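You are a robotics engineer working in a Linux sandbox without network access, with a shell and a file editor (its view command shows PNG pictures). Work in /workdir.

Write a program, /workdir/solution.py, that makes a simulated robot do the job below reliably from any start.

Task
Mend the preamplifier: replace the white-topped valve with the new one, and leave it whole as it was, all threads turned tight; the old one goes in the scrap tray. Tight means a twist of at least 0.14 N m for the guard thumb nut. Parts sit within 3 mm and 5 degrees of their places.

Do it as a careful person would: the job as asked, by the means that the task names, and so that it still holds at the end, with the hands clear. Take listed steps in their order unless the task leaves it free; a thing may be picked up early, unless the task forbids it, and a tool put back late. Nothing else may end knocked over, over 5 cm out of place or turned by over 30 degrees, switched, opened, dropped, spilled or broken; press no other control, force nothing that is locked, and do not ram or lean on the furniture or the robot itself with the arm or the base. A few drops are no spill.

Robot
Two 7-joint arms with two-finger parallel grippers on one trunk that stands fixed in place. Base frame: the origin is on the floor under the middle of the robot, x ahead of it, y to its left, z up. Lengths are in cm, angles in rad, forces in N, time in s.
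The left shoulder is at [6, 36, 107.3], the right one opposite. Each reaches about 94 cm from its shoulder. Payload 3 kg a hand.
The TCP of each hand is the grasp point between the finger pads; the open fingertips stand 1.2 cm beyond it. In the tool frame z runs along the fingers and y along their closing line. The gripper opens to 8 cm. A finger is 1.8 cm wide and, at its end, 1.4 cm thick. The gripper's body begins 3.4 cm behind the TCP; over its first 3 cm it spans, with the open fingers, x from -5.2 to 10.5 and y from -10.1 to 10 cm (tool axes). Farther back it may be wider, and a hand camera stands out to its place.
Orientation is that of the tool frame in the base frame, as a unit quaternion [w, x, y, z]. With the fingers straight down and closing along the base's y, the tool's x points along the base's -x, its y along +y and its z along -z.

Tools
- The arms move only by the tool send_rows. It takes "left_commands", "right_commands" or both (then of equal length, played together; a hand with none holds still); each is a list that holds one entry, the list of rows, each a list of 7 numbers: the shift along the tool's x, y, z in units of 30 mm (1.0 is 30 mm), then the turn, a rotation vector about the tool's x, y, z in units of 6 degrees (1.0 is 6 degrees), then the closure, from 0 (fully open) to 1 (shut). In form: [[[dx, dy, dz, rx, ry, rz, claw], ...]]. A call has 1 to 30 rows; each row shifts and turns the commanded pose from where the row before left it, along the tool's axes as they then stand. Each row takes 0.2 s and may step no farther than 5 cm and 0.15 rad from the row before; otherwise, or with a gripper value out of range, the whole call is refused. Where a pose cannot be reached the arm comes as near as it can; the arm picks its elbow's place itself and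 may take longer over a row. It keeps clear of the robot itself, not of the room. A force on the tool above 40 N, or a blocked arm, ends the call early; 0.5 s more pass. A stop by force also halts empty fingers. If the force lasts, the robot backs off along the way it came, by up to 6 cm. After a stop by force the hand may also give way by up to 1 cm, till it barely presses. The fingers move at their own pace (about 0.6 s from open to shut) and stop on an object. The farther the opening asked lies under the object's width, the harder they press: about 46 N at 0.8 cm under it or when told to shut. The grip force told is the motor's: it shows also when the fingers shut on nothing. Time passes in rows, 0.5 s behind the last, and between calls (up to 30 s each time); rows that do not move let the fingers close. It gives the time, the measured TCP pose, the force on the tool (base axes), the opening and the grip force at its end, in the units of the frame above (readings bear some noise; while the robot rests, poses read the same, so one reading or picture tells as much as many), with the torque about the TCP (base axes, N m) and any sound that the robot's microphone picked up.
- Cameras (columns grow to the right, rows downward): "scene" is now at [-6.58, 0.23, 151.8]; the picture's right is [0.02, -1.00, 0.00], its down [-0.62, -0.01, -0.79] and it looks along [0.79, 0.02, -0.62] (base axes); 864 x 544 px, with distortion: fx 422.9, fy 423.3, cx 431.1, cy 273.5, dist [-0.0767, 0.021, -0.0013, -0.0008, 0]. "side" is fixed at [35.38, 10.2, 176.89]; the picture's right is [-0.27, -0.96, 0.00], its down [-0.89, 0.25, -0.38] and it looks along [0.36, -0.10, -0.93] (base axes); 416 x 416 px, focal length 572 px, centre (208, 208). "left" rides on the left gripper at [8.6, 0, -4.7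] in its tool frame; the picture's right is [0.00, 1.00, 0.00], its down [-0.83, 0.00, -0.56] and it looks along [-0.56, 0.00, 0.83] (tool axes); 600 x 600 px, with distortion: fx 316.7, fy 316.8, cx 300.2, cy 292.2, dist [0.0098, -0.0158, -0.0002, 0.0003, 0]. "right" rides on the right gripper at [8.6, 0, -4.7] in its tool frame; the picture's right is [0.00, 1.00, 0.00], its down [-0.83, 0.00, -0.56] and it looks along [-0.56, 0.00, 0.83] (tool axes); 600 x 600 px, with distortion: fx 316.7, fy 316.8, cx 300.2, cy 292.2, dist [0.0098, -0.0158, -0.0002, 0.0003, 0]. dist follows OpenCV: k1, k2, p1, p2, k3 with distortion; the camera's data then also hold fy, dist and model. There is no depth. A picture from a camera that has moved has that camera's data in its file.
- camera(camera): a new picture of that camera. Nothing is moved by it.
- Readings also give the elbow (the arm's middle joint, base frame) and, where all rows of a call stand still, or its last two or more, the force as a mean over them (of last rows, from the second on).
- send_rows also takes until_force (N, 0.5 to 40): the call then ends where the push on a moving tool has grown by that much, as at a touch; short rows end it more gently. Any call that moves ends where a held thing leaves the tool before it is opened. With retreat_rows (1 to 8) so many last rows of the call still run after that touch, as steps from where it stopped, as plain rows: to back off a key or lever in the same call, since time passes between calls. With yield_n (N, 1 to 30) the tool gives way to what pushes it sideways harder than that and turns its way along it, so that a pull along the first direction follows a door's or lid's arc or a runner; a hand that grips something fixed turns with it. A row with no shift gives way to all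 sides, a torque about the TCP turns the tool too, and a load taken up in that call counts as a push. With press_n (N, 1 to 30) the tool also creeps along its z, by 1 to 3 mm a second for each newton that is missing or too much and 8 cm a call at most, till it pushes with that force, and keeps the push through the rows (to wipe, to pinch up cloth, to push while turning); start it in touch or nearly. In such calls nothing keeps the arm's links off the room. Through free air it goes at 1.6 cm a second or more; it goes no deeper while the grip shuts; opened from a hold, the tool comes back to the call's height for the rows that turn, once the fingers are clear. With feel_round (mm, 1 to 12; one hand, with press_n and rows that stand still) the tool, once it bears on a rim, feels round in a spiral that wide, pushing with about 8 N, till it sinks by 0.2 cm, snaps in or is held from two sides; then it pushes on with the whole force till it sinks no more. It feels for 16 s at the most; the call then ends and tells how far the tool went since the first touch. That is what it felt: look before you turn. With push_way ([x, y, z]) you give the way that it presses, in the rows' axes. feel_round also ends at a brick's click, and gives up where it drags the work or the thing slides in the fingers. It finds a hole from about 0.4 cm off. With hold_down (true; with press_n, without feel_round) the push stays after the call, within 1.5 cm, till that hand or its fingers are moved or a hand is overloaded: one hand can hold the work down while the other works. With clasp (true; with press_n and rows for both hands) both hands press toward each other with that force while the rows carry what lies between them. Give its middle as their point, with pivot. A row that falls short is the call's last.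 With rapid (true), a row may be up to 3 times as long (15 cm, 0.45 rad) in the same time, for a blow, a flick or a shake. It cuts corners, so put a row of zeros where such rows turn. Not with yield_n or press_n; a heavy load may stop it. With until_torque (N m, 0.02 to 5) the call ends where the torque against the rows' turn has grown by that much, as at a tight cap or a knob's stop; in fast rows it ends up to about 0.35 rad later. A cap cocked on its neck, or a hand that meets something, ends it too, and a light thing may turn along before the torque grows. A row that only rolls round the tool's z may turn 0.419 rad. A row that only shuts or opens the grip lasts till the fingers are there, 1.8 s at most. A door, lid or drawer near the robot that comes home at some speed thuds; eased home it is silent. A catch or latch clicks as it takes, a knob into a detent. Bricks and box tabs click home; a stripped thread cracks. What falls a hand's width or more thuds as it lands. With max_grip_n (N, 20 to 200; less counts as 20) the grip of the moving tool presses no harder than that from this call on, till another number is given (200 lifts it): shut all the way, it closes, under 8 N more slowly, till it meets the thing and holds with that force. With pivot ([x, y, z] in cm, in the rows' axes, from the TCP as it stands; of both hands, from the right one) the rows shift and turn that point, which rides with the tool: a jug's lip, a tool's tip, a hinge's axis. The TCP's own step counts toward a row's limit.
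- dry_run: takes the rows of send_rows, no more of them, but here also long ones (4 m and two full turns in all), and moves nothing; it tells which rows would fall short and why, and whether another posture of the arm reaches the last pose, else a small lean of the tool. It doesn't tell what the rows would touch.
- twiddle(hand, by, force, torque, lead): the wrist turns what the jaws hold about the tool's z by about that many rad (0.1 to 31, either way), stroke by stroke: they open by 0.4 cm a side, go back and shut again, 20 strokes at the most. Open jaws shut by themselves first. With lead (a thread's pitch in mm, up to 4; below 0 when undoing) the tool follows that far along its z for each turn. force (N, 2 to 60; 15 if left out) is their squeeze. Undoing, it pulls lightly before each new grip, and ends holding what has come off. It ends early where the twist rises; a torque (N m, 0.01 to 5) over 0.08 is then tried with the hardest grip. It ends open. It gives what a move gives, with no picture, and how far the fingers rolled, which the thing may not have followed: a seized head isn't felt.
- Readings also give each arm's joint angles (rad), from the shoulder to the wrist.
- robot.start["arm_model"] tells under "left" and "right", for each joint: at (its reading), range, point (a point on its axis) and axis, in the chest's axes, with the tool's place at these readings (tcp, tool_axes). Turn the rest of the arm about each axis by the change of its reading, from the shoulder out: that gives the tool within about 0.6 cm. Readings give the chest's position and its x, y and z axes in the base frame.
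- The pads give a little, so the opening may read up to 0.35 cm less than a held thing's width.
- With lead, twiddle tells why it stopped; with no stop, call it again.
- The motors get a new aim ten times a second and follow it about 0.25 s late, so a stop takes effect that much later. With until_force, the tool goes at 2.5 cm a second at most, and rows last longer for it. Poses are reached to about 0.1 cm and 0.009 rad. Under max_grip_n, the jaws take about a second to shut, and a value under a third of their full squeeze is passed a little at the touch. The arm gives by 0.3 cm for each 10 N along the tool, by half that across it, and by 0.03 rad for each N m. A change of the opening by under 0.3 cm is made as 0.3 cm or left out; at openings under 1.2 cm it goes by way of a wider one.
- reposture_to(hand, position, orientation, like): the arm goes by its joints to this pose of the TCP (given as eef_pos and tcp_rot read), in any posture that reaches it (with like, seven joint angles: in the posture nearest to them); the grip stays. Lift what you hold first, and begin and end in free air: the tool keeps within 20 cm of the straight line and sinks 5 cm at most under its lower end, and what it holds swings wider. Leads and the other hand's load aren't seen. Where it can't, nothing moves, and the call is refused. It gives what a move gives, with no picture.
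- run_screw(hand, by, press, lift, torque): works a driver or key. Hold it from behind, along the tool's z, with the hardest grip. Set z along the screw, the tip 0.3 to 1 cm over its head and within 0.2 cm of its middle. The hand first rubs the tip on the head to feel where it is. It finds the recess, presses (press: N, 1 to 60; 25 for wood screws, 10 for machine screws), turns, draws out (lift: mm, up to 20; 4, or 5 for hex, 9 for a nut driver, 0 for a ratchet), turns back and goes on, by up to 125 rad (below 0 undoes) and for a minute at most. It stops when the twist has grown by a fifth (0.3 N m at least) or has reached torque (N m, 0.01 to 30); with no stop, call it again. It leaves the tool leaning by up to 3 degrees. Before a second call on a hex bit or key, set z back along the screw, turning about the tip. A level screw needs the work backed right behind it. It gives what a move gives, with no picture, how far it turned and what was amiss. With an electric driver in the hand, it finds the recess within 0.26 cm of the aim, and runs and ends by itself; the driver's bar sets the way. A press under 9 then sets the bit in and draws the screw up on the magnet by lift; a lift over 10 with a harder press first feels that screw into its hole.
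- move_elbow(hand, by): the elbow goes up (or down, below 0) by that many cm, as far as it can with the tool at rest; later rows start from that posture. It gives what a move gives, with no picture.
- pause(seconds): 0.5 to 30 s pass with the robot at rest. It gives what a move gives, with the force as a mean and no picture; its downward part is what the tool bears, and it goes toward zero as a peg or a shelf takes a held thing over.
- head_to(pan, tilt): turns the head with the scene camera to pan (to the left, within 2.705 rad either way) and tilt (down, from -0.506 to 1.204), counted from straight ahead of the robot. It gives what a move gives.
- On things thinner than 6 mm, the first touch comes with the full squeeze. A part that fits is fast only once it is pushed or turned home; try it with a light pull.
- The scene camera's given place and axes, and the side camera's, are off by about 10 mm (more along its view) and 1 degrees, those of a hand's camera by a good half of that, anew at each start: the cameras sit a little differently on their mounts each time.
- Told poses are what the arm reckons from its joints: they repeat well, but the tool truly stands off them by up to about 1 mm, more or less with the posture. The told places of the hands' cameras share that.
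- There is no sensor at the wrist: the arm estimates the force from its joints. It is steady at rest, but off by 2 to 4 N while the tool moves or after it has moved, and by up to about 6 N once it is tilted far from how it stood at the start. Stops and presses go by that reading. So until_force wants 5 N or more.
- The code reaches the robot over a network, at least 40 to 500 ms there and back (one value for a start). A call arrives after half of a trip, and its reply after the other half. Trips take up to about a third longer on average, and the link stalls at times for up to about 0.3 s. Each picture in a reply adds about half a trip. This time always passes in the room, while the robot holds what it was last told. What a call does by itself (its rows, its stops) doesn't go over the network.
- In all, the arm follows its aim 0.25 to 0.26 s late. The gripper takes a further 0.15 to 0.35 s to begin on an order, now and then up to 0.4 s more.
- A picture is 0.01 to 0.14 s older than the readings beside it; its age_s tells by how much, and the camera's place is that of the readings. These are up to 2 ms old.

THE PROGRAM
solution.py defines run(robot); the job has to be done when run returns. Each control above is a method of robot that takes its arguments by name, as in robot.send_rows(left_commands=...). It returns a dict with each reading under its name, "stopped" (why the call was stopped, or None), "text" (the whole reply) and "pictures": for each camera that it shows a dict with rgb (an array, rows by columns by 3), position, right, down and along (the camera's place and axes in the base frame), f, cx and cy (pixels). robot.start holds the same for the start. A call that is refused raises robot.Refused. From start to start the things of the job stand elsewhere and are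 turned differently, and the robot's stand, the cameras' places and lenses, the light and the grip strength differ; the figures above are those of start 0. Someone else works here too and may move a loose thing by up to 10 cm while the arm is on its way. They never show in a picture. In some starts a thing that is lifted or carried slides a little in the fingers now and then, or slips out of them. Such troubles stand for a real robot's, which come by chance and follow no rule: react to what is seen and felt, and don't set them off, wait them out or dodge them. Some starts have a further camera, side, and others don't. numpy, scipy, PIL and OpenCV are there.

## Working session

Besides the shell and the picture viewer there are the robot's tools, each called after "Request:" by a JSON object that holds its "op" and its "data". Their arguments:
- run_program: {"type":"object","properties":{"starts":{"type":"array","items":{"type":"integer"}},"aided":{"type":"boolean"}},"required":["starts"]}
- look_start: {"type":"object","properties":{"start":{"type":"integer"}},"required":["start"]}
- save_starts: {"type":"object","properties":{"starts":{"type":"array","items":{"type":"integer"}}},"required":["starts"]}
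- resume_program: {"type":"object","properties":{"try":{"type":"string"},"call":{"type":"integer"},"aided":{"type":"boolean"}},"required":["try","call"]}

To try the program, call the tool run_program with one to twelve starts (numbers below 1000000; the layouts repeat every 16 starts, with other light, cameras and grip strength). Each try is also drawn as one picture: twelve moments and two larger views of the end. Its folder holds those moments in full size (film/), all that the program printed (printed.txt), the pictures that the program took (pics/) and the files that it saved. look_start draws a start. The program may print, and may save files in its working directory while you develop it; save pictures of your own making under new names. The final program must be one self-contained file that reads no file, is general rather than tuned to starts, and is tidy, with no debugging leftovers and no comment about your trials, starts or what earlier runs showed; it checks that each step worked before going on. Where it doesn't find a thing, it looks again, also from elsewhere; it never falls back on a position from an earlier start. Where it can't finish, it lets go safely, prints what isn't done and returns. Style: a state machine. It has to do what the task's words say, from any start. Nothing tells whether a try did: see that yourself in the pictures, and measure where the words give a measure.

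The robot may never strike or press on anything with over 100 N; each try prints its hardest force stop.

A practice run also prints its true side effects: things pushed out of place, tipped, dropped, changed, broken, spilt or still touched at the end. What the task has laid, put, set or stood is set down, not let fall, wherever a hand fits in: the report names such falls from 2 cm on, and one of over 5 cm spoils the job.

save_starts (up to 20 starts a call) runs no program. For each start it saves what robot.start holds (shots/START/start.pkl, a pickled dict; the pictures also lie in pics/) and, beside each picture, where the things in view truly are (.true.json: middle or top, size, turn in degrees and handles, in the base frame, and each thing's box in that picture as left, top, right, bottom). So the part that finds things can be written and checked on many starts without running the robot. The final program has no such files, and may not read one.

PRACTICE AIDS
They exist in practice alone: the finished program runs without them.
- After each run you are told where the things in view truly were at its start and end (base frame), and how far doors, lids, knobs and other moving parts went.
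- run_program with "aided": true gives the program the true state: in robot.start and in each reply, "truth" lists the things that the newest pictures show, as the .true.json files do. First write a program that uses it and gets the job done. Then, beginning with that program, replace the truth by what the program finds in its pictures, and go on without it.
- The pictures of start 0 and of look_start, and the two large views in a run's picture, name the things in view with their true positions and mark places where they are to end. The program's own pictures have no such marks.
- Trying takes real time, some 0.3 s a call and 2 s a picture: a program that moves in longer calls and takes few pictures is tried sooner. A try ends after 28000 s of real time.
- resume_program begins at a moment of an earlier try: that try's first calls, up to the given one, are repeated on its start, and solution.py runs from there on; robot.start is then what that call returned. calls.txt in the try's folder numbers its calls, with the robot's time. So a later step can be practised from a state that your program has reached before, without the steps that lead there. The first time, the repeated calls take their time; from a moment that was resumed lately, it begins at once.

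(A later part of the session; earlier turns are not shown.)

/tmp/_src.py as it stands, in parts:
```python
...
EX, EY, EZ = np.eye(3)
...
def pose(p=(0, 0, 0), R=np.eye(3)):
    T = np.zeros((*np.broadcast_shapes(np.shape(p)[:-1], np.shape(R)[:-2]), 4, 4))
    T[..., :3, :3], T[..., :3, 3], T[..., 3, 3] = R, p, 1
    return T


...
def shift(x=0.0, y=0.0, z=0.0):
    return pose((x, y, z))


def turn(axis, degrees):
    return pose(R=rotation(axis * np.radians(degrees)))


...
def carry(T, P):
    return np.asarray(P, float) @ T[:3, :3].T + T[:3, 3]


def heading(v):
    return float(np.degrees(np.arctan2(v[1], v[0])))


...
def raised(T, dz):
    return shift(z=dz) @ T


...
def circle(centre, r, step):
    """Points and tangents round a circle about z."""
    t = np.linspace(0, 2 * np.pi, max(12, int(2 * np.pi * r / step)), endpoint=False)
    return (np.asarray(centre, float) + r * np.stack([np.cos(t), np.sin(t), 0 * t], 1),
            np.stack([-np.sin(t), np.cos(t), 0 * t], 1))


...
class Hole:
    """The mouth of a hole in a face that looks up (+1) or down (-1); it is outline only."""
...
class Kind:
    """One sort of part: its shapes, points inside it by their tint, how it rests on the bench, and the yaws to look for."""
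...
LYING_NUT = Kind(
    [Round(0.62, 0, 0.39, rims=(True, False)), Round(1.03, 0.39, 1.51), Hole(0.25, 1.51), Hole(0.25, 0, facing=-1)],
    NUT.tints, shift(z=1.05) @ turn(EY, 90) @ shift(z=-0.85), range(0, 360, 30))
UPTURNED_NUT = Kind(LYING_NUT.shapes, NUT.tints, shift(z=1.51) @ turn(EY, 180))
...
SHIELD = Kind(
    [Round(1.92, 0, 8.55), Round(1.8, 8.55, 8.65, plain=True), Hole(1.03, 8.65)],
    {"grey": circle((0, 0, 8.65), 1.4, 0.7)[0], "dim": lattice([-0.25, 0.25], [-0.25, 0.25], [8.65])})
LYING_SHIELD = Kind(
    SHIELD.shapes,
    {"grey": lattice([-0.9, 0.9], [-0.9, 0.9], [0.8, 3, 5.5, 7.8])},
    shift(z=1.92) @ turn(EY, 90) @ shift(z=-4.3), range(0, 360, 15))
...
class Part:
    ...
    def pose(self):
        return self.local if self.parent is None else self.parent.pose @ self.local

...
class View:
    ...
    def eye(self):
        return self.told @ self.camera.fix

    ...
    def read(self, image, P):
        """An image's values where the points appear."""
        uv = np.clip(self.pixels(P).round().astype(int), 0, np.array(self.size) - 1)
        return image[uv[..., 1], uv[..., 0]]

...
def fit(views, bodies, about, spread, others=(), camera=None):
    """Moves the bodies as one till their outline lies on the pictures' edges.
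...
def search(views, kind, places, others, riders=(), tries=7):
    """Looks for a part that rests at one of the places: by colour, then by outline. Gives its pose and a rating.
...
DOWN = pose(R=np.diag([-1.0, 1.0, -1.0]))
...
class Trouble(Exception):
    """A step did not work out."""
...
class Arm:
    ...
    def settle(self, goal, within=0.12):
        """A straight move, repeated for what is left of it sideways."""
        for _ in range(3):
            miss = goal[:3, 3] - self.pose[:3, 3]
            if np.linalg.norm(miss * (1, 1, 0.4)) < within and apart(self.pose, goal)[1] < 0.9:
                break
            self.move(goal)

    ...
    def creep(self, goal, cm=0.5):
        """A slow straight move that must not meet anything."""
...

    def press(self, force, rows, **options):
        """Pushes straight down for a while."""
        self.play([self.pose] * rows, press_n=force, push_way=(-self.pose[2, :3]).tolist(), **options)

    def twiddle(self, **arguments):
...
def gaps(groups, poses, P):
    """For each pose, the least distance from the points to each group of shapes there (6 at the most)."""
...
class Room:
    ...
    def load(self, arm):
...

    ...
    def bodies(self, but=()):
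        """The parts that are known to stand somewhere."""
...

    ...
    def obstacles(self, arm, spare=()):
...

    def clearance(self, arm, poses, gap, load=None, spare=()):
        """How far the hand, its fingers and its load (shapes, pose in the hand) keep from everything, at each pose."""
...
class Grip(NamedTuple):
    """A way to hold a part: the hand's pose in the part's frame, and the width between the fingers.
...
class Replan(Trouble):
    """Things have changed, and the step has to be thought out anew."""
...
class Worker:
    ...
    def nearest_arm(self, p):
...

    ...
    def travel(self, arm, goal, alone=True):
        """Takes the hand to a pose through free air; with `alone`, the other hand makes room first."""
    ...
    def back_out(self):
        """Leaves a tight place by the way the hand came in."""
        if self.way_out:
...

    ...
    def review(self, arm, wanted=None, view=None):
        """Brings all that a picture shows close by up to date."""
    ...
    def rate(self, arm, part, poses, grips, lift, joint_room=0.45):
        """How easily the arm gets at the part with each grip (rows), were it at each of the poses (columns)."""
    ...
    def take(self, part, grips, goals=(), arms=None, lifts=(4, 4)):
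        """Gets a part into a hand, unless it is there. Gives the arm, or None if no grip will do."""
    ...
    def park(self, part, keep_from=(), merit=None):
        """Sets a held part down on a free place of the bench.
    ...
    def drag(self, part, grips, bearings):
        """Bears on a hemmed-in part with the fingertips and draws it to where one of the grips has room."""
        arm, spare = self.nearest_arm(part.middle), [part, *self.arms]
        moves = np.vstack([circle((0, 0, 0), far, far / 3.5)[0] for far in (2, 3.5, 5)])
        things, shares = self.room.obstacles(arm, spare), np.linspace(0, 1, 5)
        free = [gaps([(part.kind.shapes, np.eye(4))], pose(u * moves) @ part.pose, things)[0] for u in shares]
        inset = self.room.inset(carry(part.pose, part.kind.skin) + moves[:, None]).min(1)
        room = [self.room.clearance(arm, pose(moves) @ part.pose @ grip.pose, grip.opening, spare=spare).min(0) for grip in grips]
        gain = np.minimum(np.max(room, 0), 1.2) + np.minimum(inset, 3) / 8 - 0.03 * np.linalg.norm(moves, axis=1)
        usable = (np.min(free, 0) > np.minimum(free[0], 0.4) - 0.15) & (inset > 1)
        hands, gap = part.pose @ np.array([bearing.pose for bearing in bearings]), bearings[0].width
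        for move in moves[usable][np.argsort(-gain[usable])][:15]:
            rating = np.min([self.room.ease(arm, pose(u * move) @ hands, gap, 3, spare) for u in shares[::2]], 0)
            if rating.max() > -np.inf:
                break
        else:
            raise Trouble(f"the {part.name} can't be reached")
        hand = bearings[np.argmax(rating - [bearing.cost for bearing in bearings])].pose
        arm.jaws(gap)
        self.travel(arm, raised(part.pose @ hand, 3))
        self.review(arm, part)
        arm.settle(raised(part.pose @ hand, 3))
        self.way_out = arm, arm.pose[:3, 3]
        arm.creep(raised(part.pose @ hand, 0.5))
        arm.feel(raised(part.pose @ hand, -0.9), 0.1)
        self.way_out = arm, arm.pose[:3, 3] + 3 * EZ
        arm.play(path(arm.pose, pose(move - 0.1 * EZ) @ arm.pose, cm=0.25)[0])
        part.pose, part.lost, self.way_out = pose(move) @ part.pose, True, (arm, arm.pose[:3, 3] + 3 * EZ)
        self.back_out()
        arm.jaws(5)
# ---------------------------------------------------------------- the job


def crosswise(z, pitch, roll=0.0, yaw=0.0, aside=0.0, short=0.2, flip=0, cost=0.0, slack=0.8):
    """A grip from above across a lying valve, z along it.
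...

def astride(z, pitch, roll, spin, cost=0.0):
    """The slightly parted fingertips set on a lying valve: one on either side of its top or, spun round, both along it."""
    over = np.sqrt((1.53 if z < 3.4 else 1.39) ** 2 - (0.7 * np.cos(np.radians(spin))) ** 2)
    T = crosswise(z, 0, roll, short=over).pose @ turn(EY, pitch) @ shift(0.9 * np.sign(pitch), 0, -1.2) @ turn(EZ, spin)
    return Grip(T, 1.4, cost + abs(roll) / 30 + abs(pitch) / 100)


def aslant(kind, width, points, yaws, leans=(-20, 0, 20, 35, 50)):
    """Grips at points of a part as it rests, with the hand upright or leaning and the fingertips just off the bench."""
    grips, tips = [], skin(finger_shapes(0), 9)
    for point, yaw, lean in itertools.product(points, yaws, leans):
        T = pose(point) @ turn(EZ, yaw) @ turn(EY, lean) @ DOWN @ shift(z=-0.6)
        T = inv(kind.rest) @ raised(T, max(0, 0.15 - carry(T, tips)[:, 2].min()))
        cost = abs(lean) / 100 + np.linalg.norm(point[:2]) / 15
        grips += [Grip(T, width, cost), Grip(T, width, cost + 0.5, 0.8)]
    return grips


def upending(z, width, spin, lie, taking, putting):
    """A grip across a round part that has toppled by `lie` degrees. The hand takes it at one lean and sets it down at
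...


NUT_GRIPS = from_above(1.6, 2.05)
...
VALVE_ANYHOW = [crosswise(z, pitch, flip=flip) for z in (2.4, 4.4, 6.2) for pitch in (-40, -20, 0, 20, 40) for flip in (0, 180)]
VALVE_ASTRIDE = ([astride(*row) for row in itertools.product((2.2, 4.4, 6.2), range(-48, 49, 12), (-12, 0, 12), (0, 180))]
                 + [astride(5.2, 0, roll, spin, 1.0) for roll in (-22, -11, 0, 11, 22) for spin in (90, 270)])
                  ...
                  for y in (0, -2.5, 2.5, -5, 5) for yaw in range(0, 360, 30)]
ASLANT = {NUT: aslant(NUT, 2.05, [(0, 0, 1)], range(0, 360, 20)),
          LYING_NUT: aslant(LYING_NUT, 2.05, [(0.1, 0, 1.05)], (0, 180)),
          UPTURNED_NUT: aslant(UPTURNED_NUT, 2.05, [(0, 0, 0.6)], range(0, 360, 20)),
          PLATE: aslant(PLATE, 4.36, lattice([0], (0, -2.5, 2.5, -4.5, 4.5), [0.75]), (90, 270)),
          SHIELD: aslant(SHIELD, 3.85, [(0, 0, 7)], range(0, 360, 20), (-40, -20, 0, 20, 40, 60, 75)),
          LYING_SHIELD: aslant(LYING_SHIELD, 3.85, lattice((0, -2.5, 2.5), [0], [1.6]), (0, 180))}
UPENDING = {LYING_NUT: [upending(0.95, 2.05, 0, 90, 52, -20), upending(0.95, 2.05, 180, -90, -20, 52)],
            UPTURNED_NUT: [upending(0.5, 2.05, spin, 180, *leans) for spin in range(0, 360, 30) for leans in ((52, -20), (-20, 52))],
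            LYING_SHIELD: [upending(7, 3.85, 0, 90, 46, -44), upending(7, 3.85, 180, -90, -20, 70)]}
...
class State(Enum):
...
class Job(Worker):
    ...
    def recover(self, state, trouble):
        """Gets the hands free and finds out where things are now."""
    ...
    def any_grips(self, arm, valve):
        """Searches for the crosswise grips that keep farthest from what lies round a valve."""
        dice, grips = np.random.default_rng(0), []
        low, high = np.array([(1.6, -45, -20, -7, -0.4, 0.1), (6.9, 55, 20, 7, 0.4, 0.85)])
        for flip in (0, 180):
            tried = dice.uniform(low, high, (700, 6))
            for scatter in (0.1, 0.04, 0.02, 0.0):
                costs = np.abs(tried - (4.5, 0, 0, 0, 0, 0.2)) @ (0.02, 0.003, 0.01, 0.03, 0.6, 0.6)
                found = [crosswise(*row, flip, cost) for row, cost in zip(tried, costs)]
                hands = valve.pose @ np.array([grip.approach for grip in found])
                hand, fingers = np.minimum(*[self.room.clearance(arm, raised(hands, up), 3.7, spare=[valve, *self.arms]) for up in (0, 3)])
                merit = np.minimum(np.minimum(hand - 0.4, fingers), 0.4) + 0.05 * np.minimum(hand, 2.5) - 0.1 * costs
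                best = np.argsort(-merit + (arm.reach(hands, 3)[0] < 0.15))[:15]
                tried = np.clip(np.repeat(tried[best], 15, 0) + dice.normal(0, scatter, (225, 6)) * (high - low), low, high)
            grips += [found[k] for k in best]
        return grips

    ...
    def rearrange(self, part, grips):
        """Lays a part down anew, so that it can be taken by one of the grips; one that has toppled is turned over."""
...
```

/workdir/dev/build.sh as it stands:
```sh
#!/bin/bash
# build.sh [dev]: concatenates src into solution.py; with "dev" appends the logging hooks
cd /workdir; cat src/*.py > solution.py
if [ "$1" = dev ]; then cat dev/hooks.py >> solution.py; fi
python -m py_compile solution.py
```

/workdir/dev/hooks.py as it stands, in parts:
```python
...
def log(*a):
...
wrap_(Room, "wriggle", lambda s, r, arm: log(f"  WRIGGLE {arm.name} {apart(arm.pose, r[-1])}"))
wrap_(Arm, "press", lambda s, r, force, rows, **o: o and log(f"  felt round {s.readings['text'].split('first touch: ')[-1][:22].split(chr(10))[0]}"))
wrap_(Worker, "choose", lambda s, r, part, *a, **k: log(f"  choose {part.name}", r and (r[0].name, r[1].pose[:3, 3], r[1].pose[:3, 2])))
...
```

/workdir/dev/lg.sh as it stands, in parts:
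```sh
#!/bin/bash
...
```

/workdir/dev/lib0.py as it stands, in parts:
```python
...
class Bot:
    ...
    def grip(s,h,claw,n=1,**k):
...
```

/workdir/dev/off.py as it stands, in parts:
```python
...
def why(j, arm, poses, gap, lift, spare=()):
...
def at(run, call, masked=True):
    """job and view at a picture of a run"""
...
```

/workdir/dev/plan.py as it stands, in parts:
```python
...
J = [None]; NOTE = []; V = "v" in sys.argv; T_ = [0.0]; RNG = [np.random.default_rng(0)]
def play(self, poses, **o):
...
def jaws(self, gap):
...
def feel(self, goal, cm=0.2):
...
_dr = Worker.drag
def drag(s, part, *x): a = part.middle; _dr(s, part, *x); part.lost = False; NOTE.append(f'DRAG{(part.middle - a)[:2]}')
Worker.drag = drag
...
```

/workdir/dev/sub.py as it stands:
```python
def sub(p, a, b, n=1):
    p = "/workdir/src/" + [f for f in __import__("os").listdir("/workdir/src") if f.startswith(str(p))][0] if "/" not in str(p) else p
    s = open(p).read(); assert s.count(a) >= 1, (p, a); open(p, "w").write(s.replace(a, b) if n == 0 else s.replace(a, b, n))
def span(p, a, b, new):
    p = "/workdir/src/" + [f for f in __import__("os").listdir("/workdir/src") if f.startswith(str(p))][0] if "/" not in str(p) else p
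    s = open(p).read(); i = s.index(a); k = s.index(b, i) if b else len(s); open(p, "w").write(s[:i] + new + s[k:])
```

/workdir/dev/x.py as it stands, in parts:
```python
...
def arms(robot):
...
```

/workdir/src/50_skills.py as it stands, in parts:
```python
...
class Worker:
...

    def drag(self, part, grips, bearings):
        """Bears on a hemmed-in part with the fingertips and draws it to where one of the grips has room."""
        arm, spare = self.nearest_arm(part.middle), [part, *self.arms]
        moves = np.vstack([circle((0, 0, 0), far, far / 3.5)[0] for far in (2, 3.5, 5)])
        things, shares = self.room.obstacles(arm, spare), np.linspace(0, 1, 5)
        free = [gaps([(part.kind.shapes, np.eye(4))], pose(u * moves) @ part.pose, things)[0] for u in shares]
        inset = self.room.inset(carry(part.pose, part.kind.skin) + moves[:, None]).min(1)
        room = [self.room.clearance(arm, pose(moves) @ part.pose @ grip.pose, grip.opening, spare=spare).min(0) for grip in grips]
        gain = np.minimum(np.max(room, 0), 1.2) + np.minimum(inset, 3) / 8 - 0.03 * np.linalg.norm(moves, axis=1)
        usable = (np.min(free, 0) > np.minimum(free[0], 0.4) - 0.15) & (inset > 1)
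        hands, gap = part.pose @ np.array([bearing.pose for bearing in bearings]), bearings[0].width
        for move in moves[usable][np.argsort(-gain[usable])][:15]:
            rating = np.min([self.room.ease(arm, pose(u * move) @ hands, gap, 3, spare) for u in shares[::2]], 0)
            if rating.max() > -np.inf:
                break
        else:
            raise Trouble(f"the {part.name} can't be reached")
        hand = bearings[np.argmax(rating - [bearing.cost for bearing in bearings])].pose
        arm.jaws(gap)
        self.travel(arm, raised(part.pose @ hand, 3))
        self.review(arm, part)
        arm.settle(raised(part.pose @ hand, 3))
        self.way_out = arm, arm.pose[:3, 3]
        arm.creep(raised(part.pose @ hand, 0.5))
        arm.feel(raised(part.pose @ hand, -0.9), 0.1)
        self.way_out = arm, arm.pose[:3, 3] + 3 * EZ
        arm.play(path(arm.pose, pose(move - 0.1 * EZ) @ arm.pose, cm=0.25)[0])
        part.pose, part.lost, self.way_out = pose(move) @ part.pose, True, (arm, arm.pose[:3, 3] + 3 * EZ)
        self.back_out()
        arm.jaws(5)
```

```bash
cd /workdir; export OMP_NUM_THREADS=1; cat > /tmp/e.py <<'E'
exec(open("/workdir/dev/sub.py").read())
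sub(15, '''LYING_SHIELD = Kind(
    SHIELD.shapes,''', '''LYING_SHIELD = Kind(
    [*SHIELD.shapes, Hole(1.68, 0, facing=-1)],''')
sub(30, '''    def press(self, force, rows, **options):
        """Pushes straight down for a while."""
        self.play([self.pose] * rows, press_n=force, push_way=(-self.pose[2, :3]).tolist(), **options)
''', '''    def press(self, force, rows, slide=np.zeros(3), **options):
        """Pushes straight down for a while, and may slide along meanwhile."""
        poses = pose(np.linspace(slide / rows, slide, rows)) @ self.pose
        self.play(poses, press_n=force, push_way=(-self.pose[2, :3]).tolist(), **options)
''')
span(50, '''        hands, gap = part.pose @ np.array(''', None, '''        for move in moves[usable][np.argsort(-gain[usable])][:15]:
            rating = self.rate(arm, part, pose(shares[::2, None] * move) @ part.pose, bearings, 3).min(1)
            if rating.max() > -np.inf:
                break
        else:
            raise Trouble(f"the {part.name} can't be reached")
        bearing = bearings[np.argmax(rating - [bearing.cost for bearing in bearings])]
        hand = lambda height: raised(part.pose @ bearing.pose, height)
        arm.jaws(bearing.opening)
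        self.travel(arm, hand(3))
        self.review(arm, part)
        arm.settle(hand(3))
        self.way_out = arm, arm.pose[:3, 3]
        arm.creep(hand(0.5))
        arm.feel(hand(-0.9), 0.1)
        arm.press(7, 3)
        arm.press(7, 25, move)
        part.pose, part.lost, self.way_out = pose(move) @ part.pose, True, (arm, arm.pose[:3, 3] + 3 * EZ)
        self.back_out()
        arm.jaws(5)


''')
span(60, 'def astride(', 'def aslant(', '''def astride(z, pitch, roll, spin, cost=0.0):
    """The slightly parted fingertips set on a lying valve: one on either side of its top or, spun round, both along it."""
    over = np.sqrt((1.53 if z < 3.4 else 1.39) ** 2 - (0.7 * np.cos(np.radians(spin))) ** 2)
    T = crosswise(z, 0, roll, short=over).pose @ turn(EY, pitch) @ shift(0.9 * np.sign(pitch), 0, -1.2) @ turn(EZ, spin)
    return Grip(T, 1.4, cost + abs(roll) / 15 + abs(pitch) / 100, 0.0)


''')
span(60, 'VALVE_ASTRIDE = ', 'ASLANT = ', '''VALVE_ASTRIDE = ([astride(*row) for row in itertools.product((2.3, 2.9, 4.4, 6.2), (-40, -20, 0, 20, 33, 45), range(-24, 25, 8), (0, 180))]
                 + [astride(5.2, 0, roll, spin, 1.0) for roll in (-22, -11, 0, 11, 22) for spin in (90, 270)])
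PLATE_BEARINGS = [Grip(shift(0, y, 2.18) @ turn(EZ, yaw) @ DOWN, 1.4, abs(y) / 10, 0.0)
                  for y in (0, -2.5, 2.5, -5, 5) for yaw in range(0, 360, 30)]
''')
sub(60, 'dice, grips = np.random.default_rng(0), []', 'dice, grips = self.room.dice, []')
E
python /tmp/e.py; sed -i 's/^wrap_(Arm, "press", lambda s, r, force, rows, \*\*o/wrap_(Arm, "press", lambda s, r, force, rows, *a, **o/' dev/hooks.py
cat > /tmp/t.py <<'E'
exec(open("/workdir/dev/off.py").read())
vs=[at("032_start48", c)[2] for c in (211,213,215,217)]
j=at("032_start48", 213)[0]; p=j.shield
for views in (vs[:2],vs[2:],vs[:1],vs[1:2],vs[2:3],vs[3:]):
    places=j.room.places(.5); places=places[np.linalg.norm((places-p.middle)[:,:2],axis=1)<12]
    T,r=search(views,LYING_SHIELD,places,j.room.bodies([p]),(),12)
    c=carry(T,(0,0,4.3)); F=pose(c)@turn(EZ,180)@pose(-c)@T
    print(f"{r:.2f}", c, round(heading(T[:3,2])), "support",round(fit(views,[(LYING_SHIELD.shapes,T)],pose(c),(.5,.5,0,0,0,8))[1],2),"reversed", round(fit(views,[(LYING_SHIELD.shapes,F)],pose(c),(.5,.5,0,0,0,8))[1],2), "upright", round(search(views,SHIELD,places,j.room.bodies([p]),(),12)[1],2))
E
python /tmp/t.py; python dev/plan.py "[6]"
cat > dev/x_topple.py <<'E'
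# dev set-up: lay the shield on its side and turn a nut upside down
def tip(part, grips):
    log("SETUP", part.name, j.take(part, grips, lifts=(3, 0)).name); j.park(part); j.recover(State.FIT_SHIELD, Replan())
tip(j.nuts[0], [upending(0.95, 2.05, s, 0, *l) for s in range(0, 360, 15) for l in ((-20, 52), (52, -20))])
tip(j.nuts[0], [upending(0.7, 2.05, 0, 90, -20, 50), upending(0.7, 2.05, 180, -90, 50, -20)])
tip(j.shield, [upending(7, 3.85, s, 0, *l) for s in range(0, 360, 15) for l in ((-44, 46), (70, -20))] )
E
dev/build.sh dev; printf '030_start48 192 x_topple.py\n030_start54 34\n' > dev/resume.txt
```

```text
0.84 [76.83 41.05 81.81] 180 support 0.86 reversed 0.68 upright 0.08
0.84 [76.84 41.04 81.81] 180 support 0.87 reversed 0.7 upright 0.08
0.85 [76.79 41.05 81.81] -180 support 0.88 reversed 0.69 upright 0.12
0.79 [76.91 41.05 81.81] 180 support 0.78 reversed 0.76 upright 0.25
0.82 [76.84 41.03 81.81] 180 support 0.88 reversed 0.71 upright 0.08
0.86 [76.89 41.07 81.81] 179 support 0.84 reversed 0.83 upright 0.11
6 cpu 52 t 355 CLOSE left -0.15 at [73.37 20.87 83.  ] CLOSE left -0.15 at [73.37 20.87 83.  ] CLOSE left -0.08 at [70.21 22.39 83.  ] DRAG[-3.15  1.52] l:new@[0,25] Vh[-5,5,0] l:new l:left@[-2,25] l:right@[-2,-19] l:guard@[0,35] l:shield@[-2,43] r:old elb l:new l:shield Vp[-5,0,0] l:guard repost 
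```

Request:
{"op": "resume_program", "data": {"try": "runs/030_start54", "call": 34, "aided": true}}

```text
start 54: the program ran to its end; ended at 1308 s after 283 calls; force stops 0; side effects: none; picture: runs/035_start54/film.png
truly, at the start (base frame, cm): guard plate middle [71.1, 10.0, 93.9], turned -90.0 degrees; valve middle [71.9, 20.4, 81.5], turned 56.0 degrees; valve shield middle [71.1, 10.0, 88.8], turned -90.0 degrees; guard thumb nut middle [71.1, 15.6, 95.1], turned -90.0 degrees; guard thumb nut middle [71.1, 4.4, 95.1], turned -90.0 degrees; white-topped valve middle [71.1, 10.0, 88.7], turned -90.0 degrees; scrap tray top [83.6, -18.6, 80.4], turned -100.0 degrees; valve holder middle [73.1, 26.3, 81.0], turned -122.0 degrees; valve preamplifier middle [72.3, 10.0, 87.7], turned -90.0 degrees
truly, at the end (base frame, cm): guard plate middle [70.7, 10.1, 93.9], turned -88.0 degrees; valve middle [70.7, 10.0, 88.7], turned -90.0 degrees; valve shield middle [70.7, 10.0, 88.8], turned -87.0 degrees; guard thumb nut middle [70.6, 15.6, 95.1], turned 123.0 degrees; guard thumb nut middle [70.9, 4.4, 95.1], turned 107.0 degrees; white-topped valve middle [83.7, -18.0, 81.9], turned 138.0 degrees; scrap tray top [83.6, -18.6, 80.4], turned -100.0 degrees
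truly, parts that move: top sideboard drawer slides from 0 (shut) to 308 (open) mm: 0 at the start, 0 to 0 on the way, 0 at the end; left sideboard door turns from 0 (shut) to 108 (open) degrees: 0 at the start, 0 to 0 on the way, 0 at the end
The preamplifier is mended.
```

Request:
{"op": "resume_program", "data": {"try": "runs/030_start48", "call": 192, "aided": true}}

```text
start 48: the program crashed; ended at 831 s after 26 calls; force stops 0; side effects: none; picture: runs/036_start48/film.png
truly, at the start (base frame, cm): guard plate middle [76.1, 5.0, 93.9], turned -90.0 degrees; valve middle [73.6, 22.3, 81.5], turned 145.0 degrees; valve shield middle [76.1, 5.0, 88.8], turned -90.0 degrees; guard thumb nut middle [76.1, 10.6, 95.1], turned -90.0 degrees; guard thumb nut middle [76.1, -0.6, 95.1], turned -90.0 degrees; white-topped valve middle [76.1, 5.0, 88.7], turned -90.0 degrees; scrap tray top [77.2, -16.3, 80.4], turned -98.0 degrees
truly, at the end (base frame, cm): guard plate middle [76.2, 49.1, 80.5], turned 0.0 degrees; valve middle [76.1, 5.0, 88.7], turned -89.0 degrees; valve shield middle [80.4, 29.1, 84.3], turned -136.0 degrees; guard thumb nut middle [74.3, 33.4, 81.0], turned 29.0 degrees; guard thumb nut middle [82.3, -31.0, 80.7], turned 176.0 degrees; white-topped valve middle [77.0, -16.9, 81.9], turned 176.0 degrees; scrap tray top [77.2, -16.3, 80.4], turned -98.0 degrees; valve holder middle [78.4, 18.7, 81.0], turned -70.0 degrees; fern middle [93.0, 43.0, 91.9], turned -90.0 degrees; valve preamplifier middle [77.2, 5.0, 87.7], turned -90.0 degrees; preamplifier leaflet middle [96.2, 7.4, 93.3], turned -89.0 degrees
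truly, parts that move: top sideboard drawer slides from 0 (shut) to 308 (open) mm: 0 at the start, 0 to 0 on the way, 0 at the end; left sideboard door turns from 0 (shut) to 108 (open) degrees: 0 at the start, 0 to 0 on the way, 0 at the end
Traceback (most recent call last):
  File "solution.py", line 2238, in run
    if code: exec(open("/workdir/dev/" + code[0]).read(), {**globals(), "j": j})
             ~~~~^^^^^^^^^^^^^^^^^^^^^^^^^^^^^^^^^^^^^^^^^^^^^^^^^^^^^^^^^^^^^^^
  File "<string>", line 5, in <module>
  File "<string>", line 3, in tip
AttributeError: 'NoneType' object has no attribute 'name'
```

```bash
cd /workdir; W=200 dev/lg.sh 035_start54 34 60 v;  W=200 dev/lg.sh 036_start48 0 999 s | grep -v "stripe\|vantage"
```

```text
[34 59s] STATE STAND_VALVE
[34 59s] choose new valve None
[34 59s] choose new valve None
[34 59s] choose new valve None
[34 59s] choose new valve None
[35 78s] l rows 1 p=[ 47.9 35.93 118.32] yaw=0.1 lean=0.4 F=[-0.9 1. -1.2] Mz=-0.02 gap=1.35 cpu=17.7
[36 83s] r rows 20 p=[ 47.99 -36.01 118.46] yaw=0.0 lean=0.5 F=[ 0. 0.4 -0.9] Mz=0.08 gap=8.01
[37 87s] l rows 19 p=[73.31 21.18 86.71] yaw=-105.9 lean=22.2 F=[ 0.2 2.2 -2. ] Mz=-0.02 gap=1.35
[39 88s] l rows 2 p=[73.5 21.01 86.93] yaw=-105.9 lean=22.2 F=[-2. 3.1 -3.3] Mz=0.07 gap=1.35
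[40 90s] l rows 7 {'until_force': 6.0} p=[73.48 21.11 84.35] yaw=-105.0 lean=22.1 F=[-1.7 0.5 -0.3] Mz=0.18 gap=1.35
[41 92s] l rows 15 {'until_force': 6.0} p=[73.5 21.17 84.09] yaw=-105.1 lean=22.0 F=[-0.4 1.8 1. ] Mz=0.08 gap=1.35 stopped in row 6: TOUCH
[42 94s] l rows 3 {'press_n': 7, 'push_way': [0.3733851252186718, 0.03720943243726574, 0.9269298821394922]} p=[73.55 21.23 84.08] yaw=-105.5 lean=21.9 F=[-3.6 2.3 4.5] Mz=0.17 gap=1.38
[43 99s] l rows 25 {'press_n': 7, 'push_way': [0.3713791482936877, 0.03899771025187229, 0.9276619571847095]} p=[70.4 22.43 81.54] yaw=-105.9 lean=21.9 F=[ 2.7 -1.6 6.2] Mz=0.17 gap=1.38
[44 101s] l rows 4 p=[70.28 22.57 84.16] yaw=-105.3 lean=21.9 F=[-1.1 0.9 -2.8] Mz=-0.03 gap=1.35
[45 102s] l rows 1 p=[70.27 22.56 84.16] yaw=-105.3 lean=21.9 F=[-1.2 0.8 -2.7] Mz=-0.03 gap=4.94
[46 106s] l rows 20 p=[58.19 32.27 99.87] yaw=0.1 lean=10.2 F=[ 0.2 2. -1.9] Mz=-0.09 gap=4.94
[48 109s] l rows 8 p=[ 48.1 35.91 118.35] yaw=0.1 lean=0.4 F=[ 0. 0. -0.4] Mz=-0.05 gap=4.94
[49 112s] r rows 10 p=[ 58.43 -13.24 99.94] yaw=-0.4 lean=10.1 F=[ 0.6 -0.7 -1.8] Mz=0.22 gap=8.01
[50 112s] seek new valve True VALVE [65.02 20.52 81.68] ERR [0.06 0.04 0.01] yaw 170.4/82.0 tilt 92.4/93
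[50 112s] STATE STAND_VALVE
[50 112s] choose new valve None
[50 112s] choose new valve None
[50 112s] choose new valve ('left', array([-0.32, 0.02, 1.56]), array([ 0.98, -0.06, 0.19]))
[51 120s] l rows 1 p=[ 48.13 35.9 118.35] yaw=0.1 lean=0.4 F=[-0.3 0.6 -1.2] Mz=-0.09 gap=3.74 cpu=6.5
[52 122s] r rows 10 p=[ 48.07 -36.1 118.34] yaw=0.0 lean=0.3 F=[-0.2 -0.5 -1.9] Mz=0.12 gap=8.01
[53 126s] l rows 16 p=[66.67 20.63 84.82] yaw=-15.7 lean=8.9 F=[-0.1 0.9 -1.4] Mz=0.05 gap=3.74
[55 128s] l rows 2 p=[66.65 20.48 84.98] yaw=-15.1 lean=9.3 F=[-0.8 2. -2.5] Mz=0.02 gap=3.74
[56 130s] l rows 8 {'until_force': 6.0} p=[66.61 20.52 81.93] yaw=-15.2 lean=8.9 F=[-1. 0.5 0. ] Mz=-0.01 gap=3.74
[58 131s] l rows 1 p=[66.61 20.53 81.94] yaw=-15.2 lean=8.9 F=[-1. 0.6 0. ] Mz=0.00 gap=3.09
[59 134s] l rows 10 p=[66.61 20.51 84.3 ] yaw=-15.2 lean=8.9 F=[-0.9 0.7 -2.6] Mz=-0.16 gap=3.09
[60 135s] l rows 2 p=[66.6 20.5 84.88] yaw=-15.2 lean=8.9 F=[-1.2 2.2 -3.1] Mz=-0.04 gap=3.09
[202 800s] SETUP left nut left
[206 808s] SLIDE left nut move=[-0.42 0. 0.33] belief ERR [ 0.08 -0.04 0.11] yaw 1.7/41.0 tilt 72.0/72
[208 813s] let go left nut [74.86 32.24 80.27] [74.86 32.24 80.77]
[210 816s] TROUBLE FIT_SHIELD: 
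[214 824s] look_below left nut -> None [([74.3, 33.4, 81.0], 29.0, 90), ([82.3, -31.0, 80.7], 176.0, 0)]
[214 824s] seek left nut True LYING_NUT [74.59 32.66 80.94] ERR [-0.04 -0.07 -0.06] yaw 116.6/29.0 tilt 90.0/90
[218 831s] look_below left nut -> None [([74.3, 33.4, 81.0], 29.0, 90), ([82.3, -31.0, 80.7], 176.0, 0)]
[218 831s] seek left nut True LYING_NUT [74.63 32.65 80.94] ERR [-0.01 -0.08 -0.06] yaw 116.5/29.0 tilt 90.0/90
Traceback (most recent call last):
 File "solution.py", line 2238, in run
 if code: exec(open("/workdir/dev/" + code[0]).read(), {**globals(), "j": j})
 ~~~~^^^^^^^^^^^^^^^^^^^^^^^^^^^^^^^^^^^^^^^^^^^^^^^^^^^^^^^^^^^^^^^
 File "<string>", line 5, in <module>
 File "<string>", line 3, in tip
AttributeError: 'NoneType' object has no attribute 'name'
```

```bash
cd /workdir; export OMP_NUM_THREADS=1; cat > /tmp/e.py <<'E'
exec(open("/workdir/dev/sub.py").read())
span(50, '''        for move in moves[usable][np.argsort(-gain[usable])][:15]:''', '''        hand = lambda height: raised(part.pose @ bearing.pose''', '''        bearings = list(itertools.compress(bearings, self.rate(arm, part, [part.pose], bearings, 3)[:, 0] > -np.inf))
        if not (bearings and usable.any()):
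            raise Trouble(f"the {part.name} can't be reached")
        moves, costs = moves[usable], np.array([[bearing.cost] for bearing in bearings])
        rating = np.min([self.rate(arm, part, pose(u * moves) @ part.pose, bearings, 3) for u in shares[::2]], 0)
        if rating.max() == -np.inf:
            raise Trouble(f"the {part.name} can't be drawn out")
        row, column = np.unravel_index(np.argmax(rating / 2 - costs + 2 * gain[usable]), rating.shape)
        bearing, move = bearings[row], moves[column]
''')
sub(50, '''        arm.press(7, 25, move)
''', '''        start = arm.pose
        for _ in range(5):
            arm.press(7, 5, move / 5)
            if arm.pose[2, 3] < start[2, 3] - 0.4:
                break
''')
sub(60, 'astride(5.2, 0, roll, spin, 1.0)', 'astride(5.2, 0, roll, spin, 2.0)')
E
python /tmp/e.py; cat > /tmp/t.py <<'E'
import sys; sys.argv=["x"]
exec(open("/workdir/dev/plan.py").read().split('if __name__')[0])
for f in ("030_start54/state_0034.pkl","033_start54/state_0049.pkl"):
    J[0]=j=load("/workdir/runs/"+f); V=True; t=time.process_time()
    j.drag(j.new, VALVE_ANYHOW, VALVE_ASTRIDE); print(NOTE[-1], time.process_time()-t)
E
python /tmp/t.py | grep -v "^    left [356] "
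cat > dev/x_topple.py <<'E'
# dev set-up: lay the shield on its side and turn a nut upside down
def tip(part, grips):
    log("SETUP", part.name, j.take(part, grips, lifts=(3, 0)).name); j.park(part); j.recover(State.FIT_SHIELD, Replan())
tip(j.shield, [upending(7, 3.85, s, 0, *l) for s in range(0, 360, 15) for l in ((-44, 46), (70, -20))] )
tip(j.nuts[1], [upending(0.95, 2.05, s, 0, *l) for s in range(0, 360, 15) for l in ((-20, 52), (52, -20))])
keep = UPENDING[LYING_NUT]; UPENDING[LYING_NUT] = [upending(0.8, 2.05, 0, 90, -20, 50), upending(0.8, 2.05, 180, -90, 50, -20)]
for _ in range(3):
    if j.nuts[1].kind is LYING_NUT: j.rearrange(j.nuts[1], NUT_GRIPS); j.recover(State.FIT_SHIELD, Replan())
UPENDING[LYING_NUT] = keep; log("SETUP DONE")
E
dev/build.sh dev
```

```text
    left 19 [73.41 20.99 86.86] yaw -106 lean 22 room 0.80 clear 1.1
    left 16 [73.41 20.99 82.96] yaw -106 lean 22 room 0.93 clear 0.6
    left 4 [70.26 22.51 85.96] yaw -106 lean 22 room 1.04 clear 2.2
DRAG[-3.15  1.52] 3.5504915550000002Traceback (most recent call last):
  File "/tmp/t.py", line 5, in <module>
    j.drag(j.new, VALVE_ANYHOW, VALVE_ASTRIDE); print(NOTE[-1], time.process_time()-t)
    ~~~~~~^^^^^^^^^^^^^^^^^^^^^^^^^^^^^^^^^^^^
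  File "<string>", line 67, in drag
  File "/tmp/_src.py", line 1558, in drag
    raise Trouble(f"the {part.name} can't be reached")
Trouble: the new valve can't be reached
```

```bash
cd /workdir; export OMP_NUM_THREADS=1; cat > /tmp/t.py <<'E'
exec(open("/workdir/dev/off.py").read())
for f in ("030_start54/state_0034.pkl","033_start54/state_0049.pkl"):
    j=load("/workdir/runs/"+f); v=j.new; arm=j.arms[0]
    why(j,arm,[v.pose@astride(z,p,0,180).pose for z in (2.0,2.8) for p in (25,30,35,40,45,50)],1.4,3,[v,*j.arms])
    why(j,arm,[v.pose@astride(z,p,0,0).pose for z in (2.0,) for p in (20,25,30,35,40)],1.4,3,[v,*j.arms])
E
python /tmp/t.py
```

```text
[[58.17  0.12  0.5  -0.47  0.7  13.2 ]
 [56.44  0.94  0.5   0.    0.56 11.79]
 [54.81  1.48  0.53  0.67  0.42 10.33]
 [53.31  0.56  0.6   1.22  0.28  8.98]
 [51.95 -0.33  0.61  1.7   0.12  8.16]
 [50.75 -1.2   0.64  1.8  -1.    8.21]
 [58.96 -0.6   0.3  -0.81  0.71 13.16]
 [57.24  0.24  0.3  -0.54  0.57 11.75]
 [55.61  0.93  0.31 -0.03  0.44 10.27]
 [54.1   0.53  0.37  0.6   0.3   8.88]
 [52.74 -0.36  0.4   1.13  0.14  7.9 ]
 [51.54 -1.23  0.41  1.63 -1.    7.84]]
[[59.97 -0.72  0.5  -0.74  0.42 14.5 ]
 [58.17  0.12  0.5  -0.47  0.39 13.21]
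 [56.44  0.94  0.5   0.    0.33 11.81]
 [54.81  1.44  0.53  0.67  0.24 10.37]
 [53.31  1.44  0.6   1.22  0.05  9.07]]
[[59.19 -0.68  0.52 -0.8   0.72 13.2 ]
 [57.47  0.16  0.56 -0.54  0.58 11.8 ]
 [55.84  0.86  0.56 -0.11  0.44 10.36]
 [54.34  0.56  0.58  0.52  0.3   9.04]
 [52.97 -0.33  0.59  1.05  0.14  8.24]
 [51.78 -1.2   0.59  1.55 -1.    8.42]
 [59.99 -1.41  0.3  -1.14  0.73 13.17]
 [58.26 -0.53  0.32 -0.94  0.59 11.76]
 [56.64  0.15  0.35 -0.68  0.46 10.3 ]
 [55.13  0.53  0.36 -0.09  0.32  8.93]
 [53.77 -0.36  0.37  0.44  0.17  7.98]
 [52.57 -1.23  0.37  1.04 -1.    8.03]]
[[61.   -1.56  0.51 -1.    0.41 14.5 ]
 [59.19 -0.68  0.52 -0.8   0.38 13.21]
 [57.47  0.16  0.56 -0.54  0.32 11.81]
 [55.84  0.86  0.56 -0.11  0.23 10.37]
 [54.34  1.36  0.58  0.52  0.05  9.07]]
```

```bash
cd /workdir; export OMP_NUM_THREADS=1; cat > /tmp/e.py <<'E'
exec(open("/workdir/dev/sub.py").read())
span(60, 'VALVE_ASTRIDE = ', '                 + [astride(5.2', '''VALVE_ASTRIDE = ([astride(z, *angles, max(0, 2.8 - z)) for z in (1.9, 2.3, 2.8, 4.4, 6.2)
                  for angles in itertools.product(range(-42, 49, 3), range(-18, 19, 6), (0, 180))]
''')
span(50, '    def drag(', None, '''    def drag(self, part, grips, bearings):
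        """Bears on a hemmed-in part with the fingertips and draws it to where one of the grips has room."""
        arm, spare, shares = self.nearest_arm(part.middle), [part, *self.arms], np.linspace(0, 1, 5)
        rating = self.rate(arm, part, [part.pose], bearings, 2)[:, 0] - [bearing.cost for bearing in bearings]
        bearings = [bearings[k] for k in np.argsort(-rating)[:40] if rating[k] > -np.inf]
        moves = np.vstack([circle((0, 0, 0), far, far / 3.5)[0] for far in (2, 3.5, 5)])
        things = self.room.obstacles(arm, spare)
        free = [gaps([(part.kind.shapes, np.eye(4))], pose(u * moves) @ part.pose, things)[0] for u in shares]
        inset = self.room.inset(carry(part.pose, part.kind.skin) + moves[:, None]).min(1)
        room = [self.room.clearance(arm, pose(moves) @ part.pose @ grip.pose, grip.opening, spare=spare).min(0) for grip in grips]
        gain = np.minimum(np.max(room, 0), 1.2) + np.minimum(inset, 3) / 8 - 0.03 * np.linalg.norm(moves, axis=1)
        gain[(np.min(free, 0) < np.minimum(free[0], 0.4) - 0.15) | (inset < 1)] = -np.inf
        rating = np.min([self.rate(arm, part, pose(u * moves) @ part.pose, bearings, 2) for u in shares[::2]], 0) / 2 + 2 * gain
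        if not np.isfinite(rating).any():
            raise Trouble(f"the {part.name} can't be reached")
        row, column = np.unravel_index(np.argmax(rating - [[bearing.cost] for bearing in bearings]), rating.shape)
        hand, move = lambda height: raised(part.pose @ bearings[row].pose, height), moves[column]
        arm.jaws(bearings[row].opening)
        self.travel(arm, hand(2))
        self.review(arm, part)
        arm.settle(hand(2))
        self.way_out = arm, arm.pose[:3, 3]
        arm.creep(hand(0.5))
        arm.feel(hand(-0.9), 0.1)
        arm.press(7, 3)
        height = arm.pose[2, 3]
        for _ in range(5):
            if arm.pose[2, 3] > height - 0.4:
                arm.press(7, 5, move / 5)
        part.pose, part.lost = pose(move) @ part.pose, True
        self.way_out = arm, np.r_[arm.pose[:2, 3], height + 2]
        self.back_out()
        arm.jaws(5)


''')
E
python /tmp/e.py; cat > /tmp/t.py <<'E'
import sys; sys.argv=["x"]
exec(open("/workdir/dev/plan.py").read().split('if __name__')[0])
for f in ("030_start54/state_0034.pkl","033_start54/state_0049.pkl","../dev/st/6.pkl"):
    J[0]=j=load("/workdir/runs/"+f,6); V=True; t=time.process_time()
    j.drag(j.new, VALVE_ANYHOW, VALVE_ASTRIDE); print(NOTE[-1], time.process_time()-t)
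E
python /tmp/t.py | grep -v "^    left [356] "; dev/build.sh dev; time python -c "import solution"
```

```text
    left 16 [70.8  20.78 86.42] yaw -17 lean 37 room 0.33 clear 0.5
    left 4 [70.8  20.78 84.92] yaw -17 lean 37 room 0.33 clear 0.8
    left 16 [70.8  20.78 83.52] yaw -17 lean 37 room 0.31 clear -0.2
DRAG[-3.15  1.52] 16.331861679
    left 15 [70.97 20.96 86.46] yaw -18 lean 37 room 0.33 clear 0.5
    left 4 [70.97 20.96 84.96] yaw -18 lean 37 room 0.34 clear 0.8
    left 16 [70.97 20.96 83.56] yaw -18 lean 37 room 0.31 clear -0.1
DRAG[-4.5   2.17] 7.663220514999999
    left 16 [70.75 20.68 86.46] yaw -17 lean 37 room 0.33 clear 0.5
    left 4 [70.75 20.68 84.96] yaw -17 lean 37 room 0.33 clear 0.8
    left 16 [70.75 20.68 83.56] yaw -17 lean 37 room 0.31 clear -0.2
DRAG[-3.15  1.52] 15.733085896999995
real	0m0.562s
user	0m0.534s
sys	0m0.024s
```

Request:
{"op": "resume_program", "data": {"try": "runs/030_start48", "call": 192, "aided": true}}

```text
start 48: the program ran to its end; ended at 1565 s after 272 calls; force stops 0; side effects: none; picture: runs/037_start48/film.png
truly, at the start (base frame, cm): guard plate middle [76.1, 5.0, 93.9], turned -90.0 degrees; valve middle [73.6, 22.3, 81.5], turned 145.0 degrees; valve shield middle [76.1, 5.0, 88.8], turned -90.0 degrees; guard thumb nut middle [76.1, 10.6, 95.1], turned -90.0 degrees; guard thumb nut middle [76.1, -0.6, 95.1], turned -90.0 degrees; white-topped valve middle [76.1, 5.0, 88.7], turned -90.0 degrees; scrap tray top [77.2, -16.3, 80.4], turned -98.0 degrees
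truly, at the end (base frame, cm): guard plate middle [76.1, 5.0, 93.9], turned -90.0 degrees; valve shield middle [76.0, 5.0, 88.8], turned -109.0 degrees; guard thumb nut middle [76.0, 10.6, 95.1], turned -85.0 degrees; guard thumb nut middle [76.0, -0.6, 95.1], turned 141.0 degrees; white-topped valve middle [77.0, -16.9, 81.9], turned 176.0 degrees; scrap tray top [77.2, -16.3, 80.4], turned -98.0 degrees
truly, parts that move: top sideboard drawer slides from 0 (shut) to 308 (open) mm: 0 at the start, 0 to 0 on the way, 0 at the end; left sideboard door turns from 0 (shut) to 108 (open) degrees: 0 at the start, 0 to 0 on the way, 0 at the end
Trying to put the shield back: the shield had to be laid down anew
Trying to tighten the thumb nuts: the right nut had to be laid down anew
Trying to tighten the thumb nuts: the right nut had to be laid down anew
Trying to tighten the thumb nuts: the right nut had to be laid down anew
The preamplifier is mended.
```

```bash
cd /workdir; W=170 dev/lg.sh 037_start48 0 999 s | grep -v "stripe\|vantage\|look_below"
```

```text
[203 804s] SETUP shield left
[207 817s] let go shield [81.35 41.09 81.96] [81.35 41.09 81.78]
[209 819s] TROUBLE FIT_SHIELD: 
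[213 825s] seek shield True LYING_SHIELD [81.21 41.08 81.81] ERR [-0.02 -0.05 -0.09] yaw -179.6/90.0 tilt 90.0/90
[217 832s] seek shield True LYING_SHIELD [81.15 41.03 81.81] ERR [-0.08 -0.08 -0.09] yaw -179.9/90.0 tilt 90.0/90
[228 851s] SETUP right nut right
[230 856s] SLIDE right nut move=[-0.27 0. 0.21] belief ERR [ 0.11 -0.03 0.11] yaw -179.8/70.0 tilt 72.1/72
[232 861s] let go right nut [ 80.35 -30. 80.55] [ 80.35 -30. 80.77]
[234 864s] TROUBLE FIT_SHIELD: 
[238 871s] seek right nut True LYING_NUT [ 80.44 -30.58 80.94] ERR [-0.14 -0.13 -0.06] yaw -88.4/3.0 tilt 90.0/90
[242 878s] seek right nut True LYING_NUT [ 80.43 -30.6 80.94] ERR [-0.16 -0.15 -0.06] yaw -88.7/3.0 tilt 90.0/90
[256 900s] let go right nut [ 69.57 -26.49 80.91] [ 69.57 -26.49 80.94]
[258 902s] TROUBLE FIT_SHIELD: 
[272 923s] let go right nut [ 74.05 -28.8 81.77] [ 74.05 -28.8 81.66]
[274 926s] TROUBLE FIT_SHIELD: 
[278 934s] seek right nut True UPTURNED_NUT [ 74.34 -29.17 81.4 ] 
[282 942s] seek right nut True UPTURNED_NUT [ 74.34 -29.17 81.4 ] 
[282 942s] SETUP DONE
[282 942s] STATE FIT_SHIELD
[296 968s] let go shield [76.27 39. 80.11] [76.27 39. 79.89]
[298 971s] TROUBLE FIT_SHIELD: the shield had to be laid down anew
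[302 979s] seek shield True SHIELD [76.2 38.94 79.89] 
[306 987s] seek shield True SHIELD [76.21 38.94 79.89] 
[306 987s] STATE FIT_SHIELD
[324 1027s] felt round [-0.07, 0.24, -1.42]
[324 1027s] sink shield True off=[0.15 0.08 0.09] yaw=-0.12
[325 1029s] NOTE heard: snap
[325 1029s] let go shield [76.26 5.01 84.29] [76.09 4.92 84.34]
[327 1033s] STATE FIT_PLATE
[343 1063s] sink guard plate True off=[ 0.06 0.02 -0.05] yaw=-0.34
[343 1063s] let go guard plate [76.15 5. 93.26] [76.09 4.98 93.31]
[345 1065s] STATE TIGHTEN_NUTS
[362 1094s] let go right nut [ 74.4 -29.45 81.47] [ 74.4 -29.45 81.34]
[364 1097s] TROUBLE TIGHTEN_NUTS: the right nut had to be laid down anew
[368 1104s] seek right nut True LYING_NUT [ 74.48 -30.05 80.94] ERR [-0.14 -0.1 -0.06] yaw 91.5/-178.0 tilt 90.0/90
[372 1111s] seek right nut True LYING_NUT [ 74.5 -30.05 80.94] ERR [-0.12 -0.1 -0.06] yaw 91.1/-178.0 tilt 90.0/90
[372 1111s] STATE TIGHTEN_NUTS
[386 1132s] let go right nut [ 71.04 -25.32 80.92] [ 71.04 -25.32 80.94]
[388 1135s] TROUBLE TIGHTEN_NUTS: the right nut had to be laid down anew
[388 1135s] STATE TIGHTEN_NUTS
[402 1156s] let go right nut [ 74.64 -27.12 80.19] [ 74.64 -27.12 80.08]
[404 1158s] TROUBLE TIGHTEN_NUTS: the right nut had to be laid down anew
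[408 1167s] seek right nut True NUT [ 74.64 -27.29 79.89] ERR [-0.16 -0.09 -0.06] yaw 0.0/168.0 tilt 0.0/0
[412 1174s] seek right nut True NUT [ 74.66 -27.3 79.89] ERR [-0.14 -0.1 -0.06] yaw 0.0/168.0 tilt 0.0/0
[412 1174s] STATE TIGHTEN_NUTS
[425 1192s] sink right nut True off=[ 0.06 -0.05 -0.01] yaw=-0.15
[432 1364s] proves_tight True
[450 1392s] sink left nut True off=[-0.11 0.04 -0.05] yaw=-0.14
[457 1550s] proves_tight True
[458 1551s] STATE INSPECT
[462 1560s] inspect guard plate sup=0.74 move=[ 0.01 -0.02 -0.01]
[462 1560s] inspect left nut sup=0.86 move=[-0.07 0.02 -0.01]
[462 1560s] inspect right nut sup=0.84 move=[-0.08 -0. -0.01]
```

```bash
cd /workdir
rm -rf runs/02[0-7]*/view_*.pkl; df -h /workdir | tail -1
```

```text
/dev/vda        252G  4.5G   77G   6% /
```

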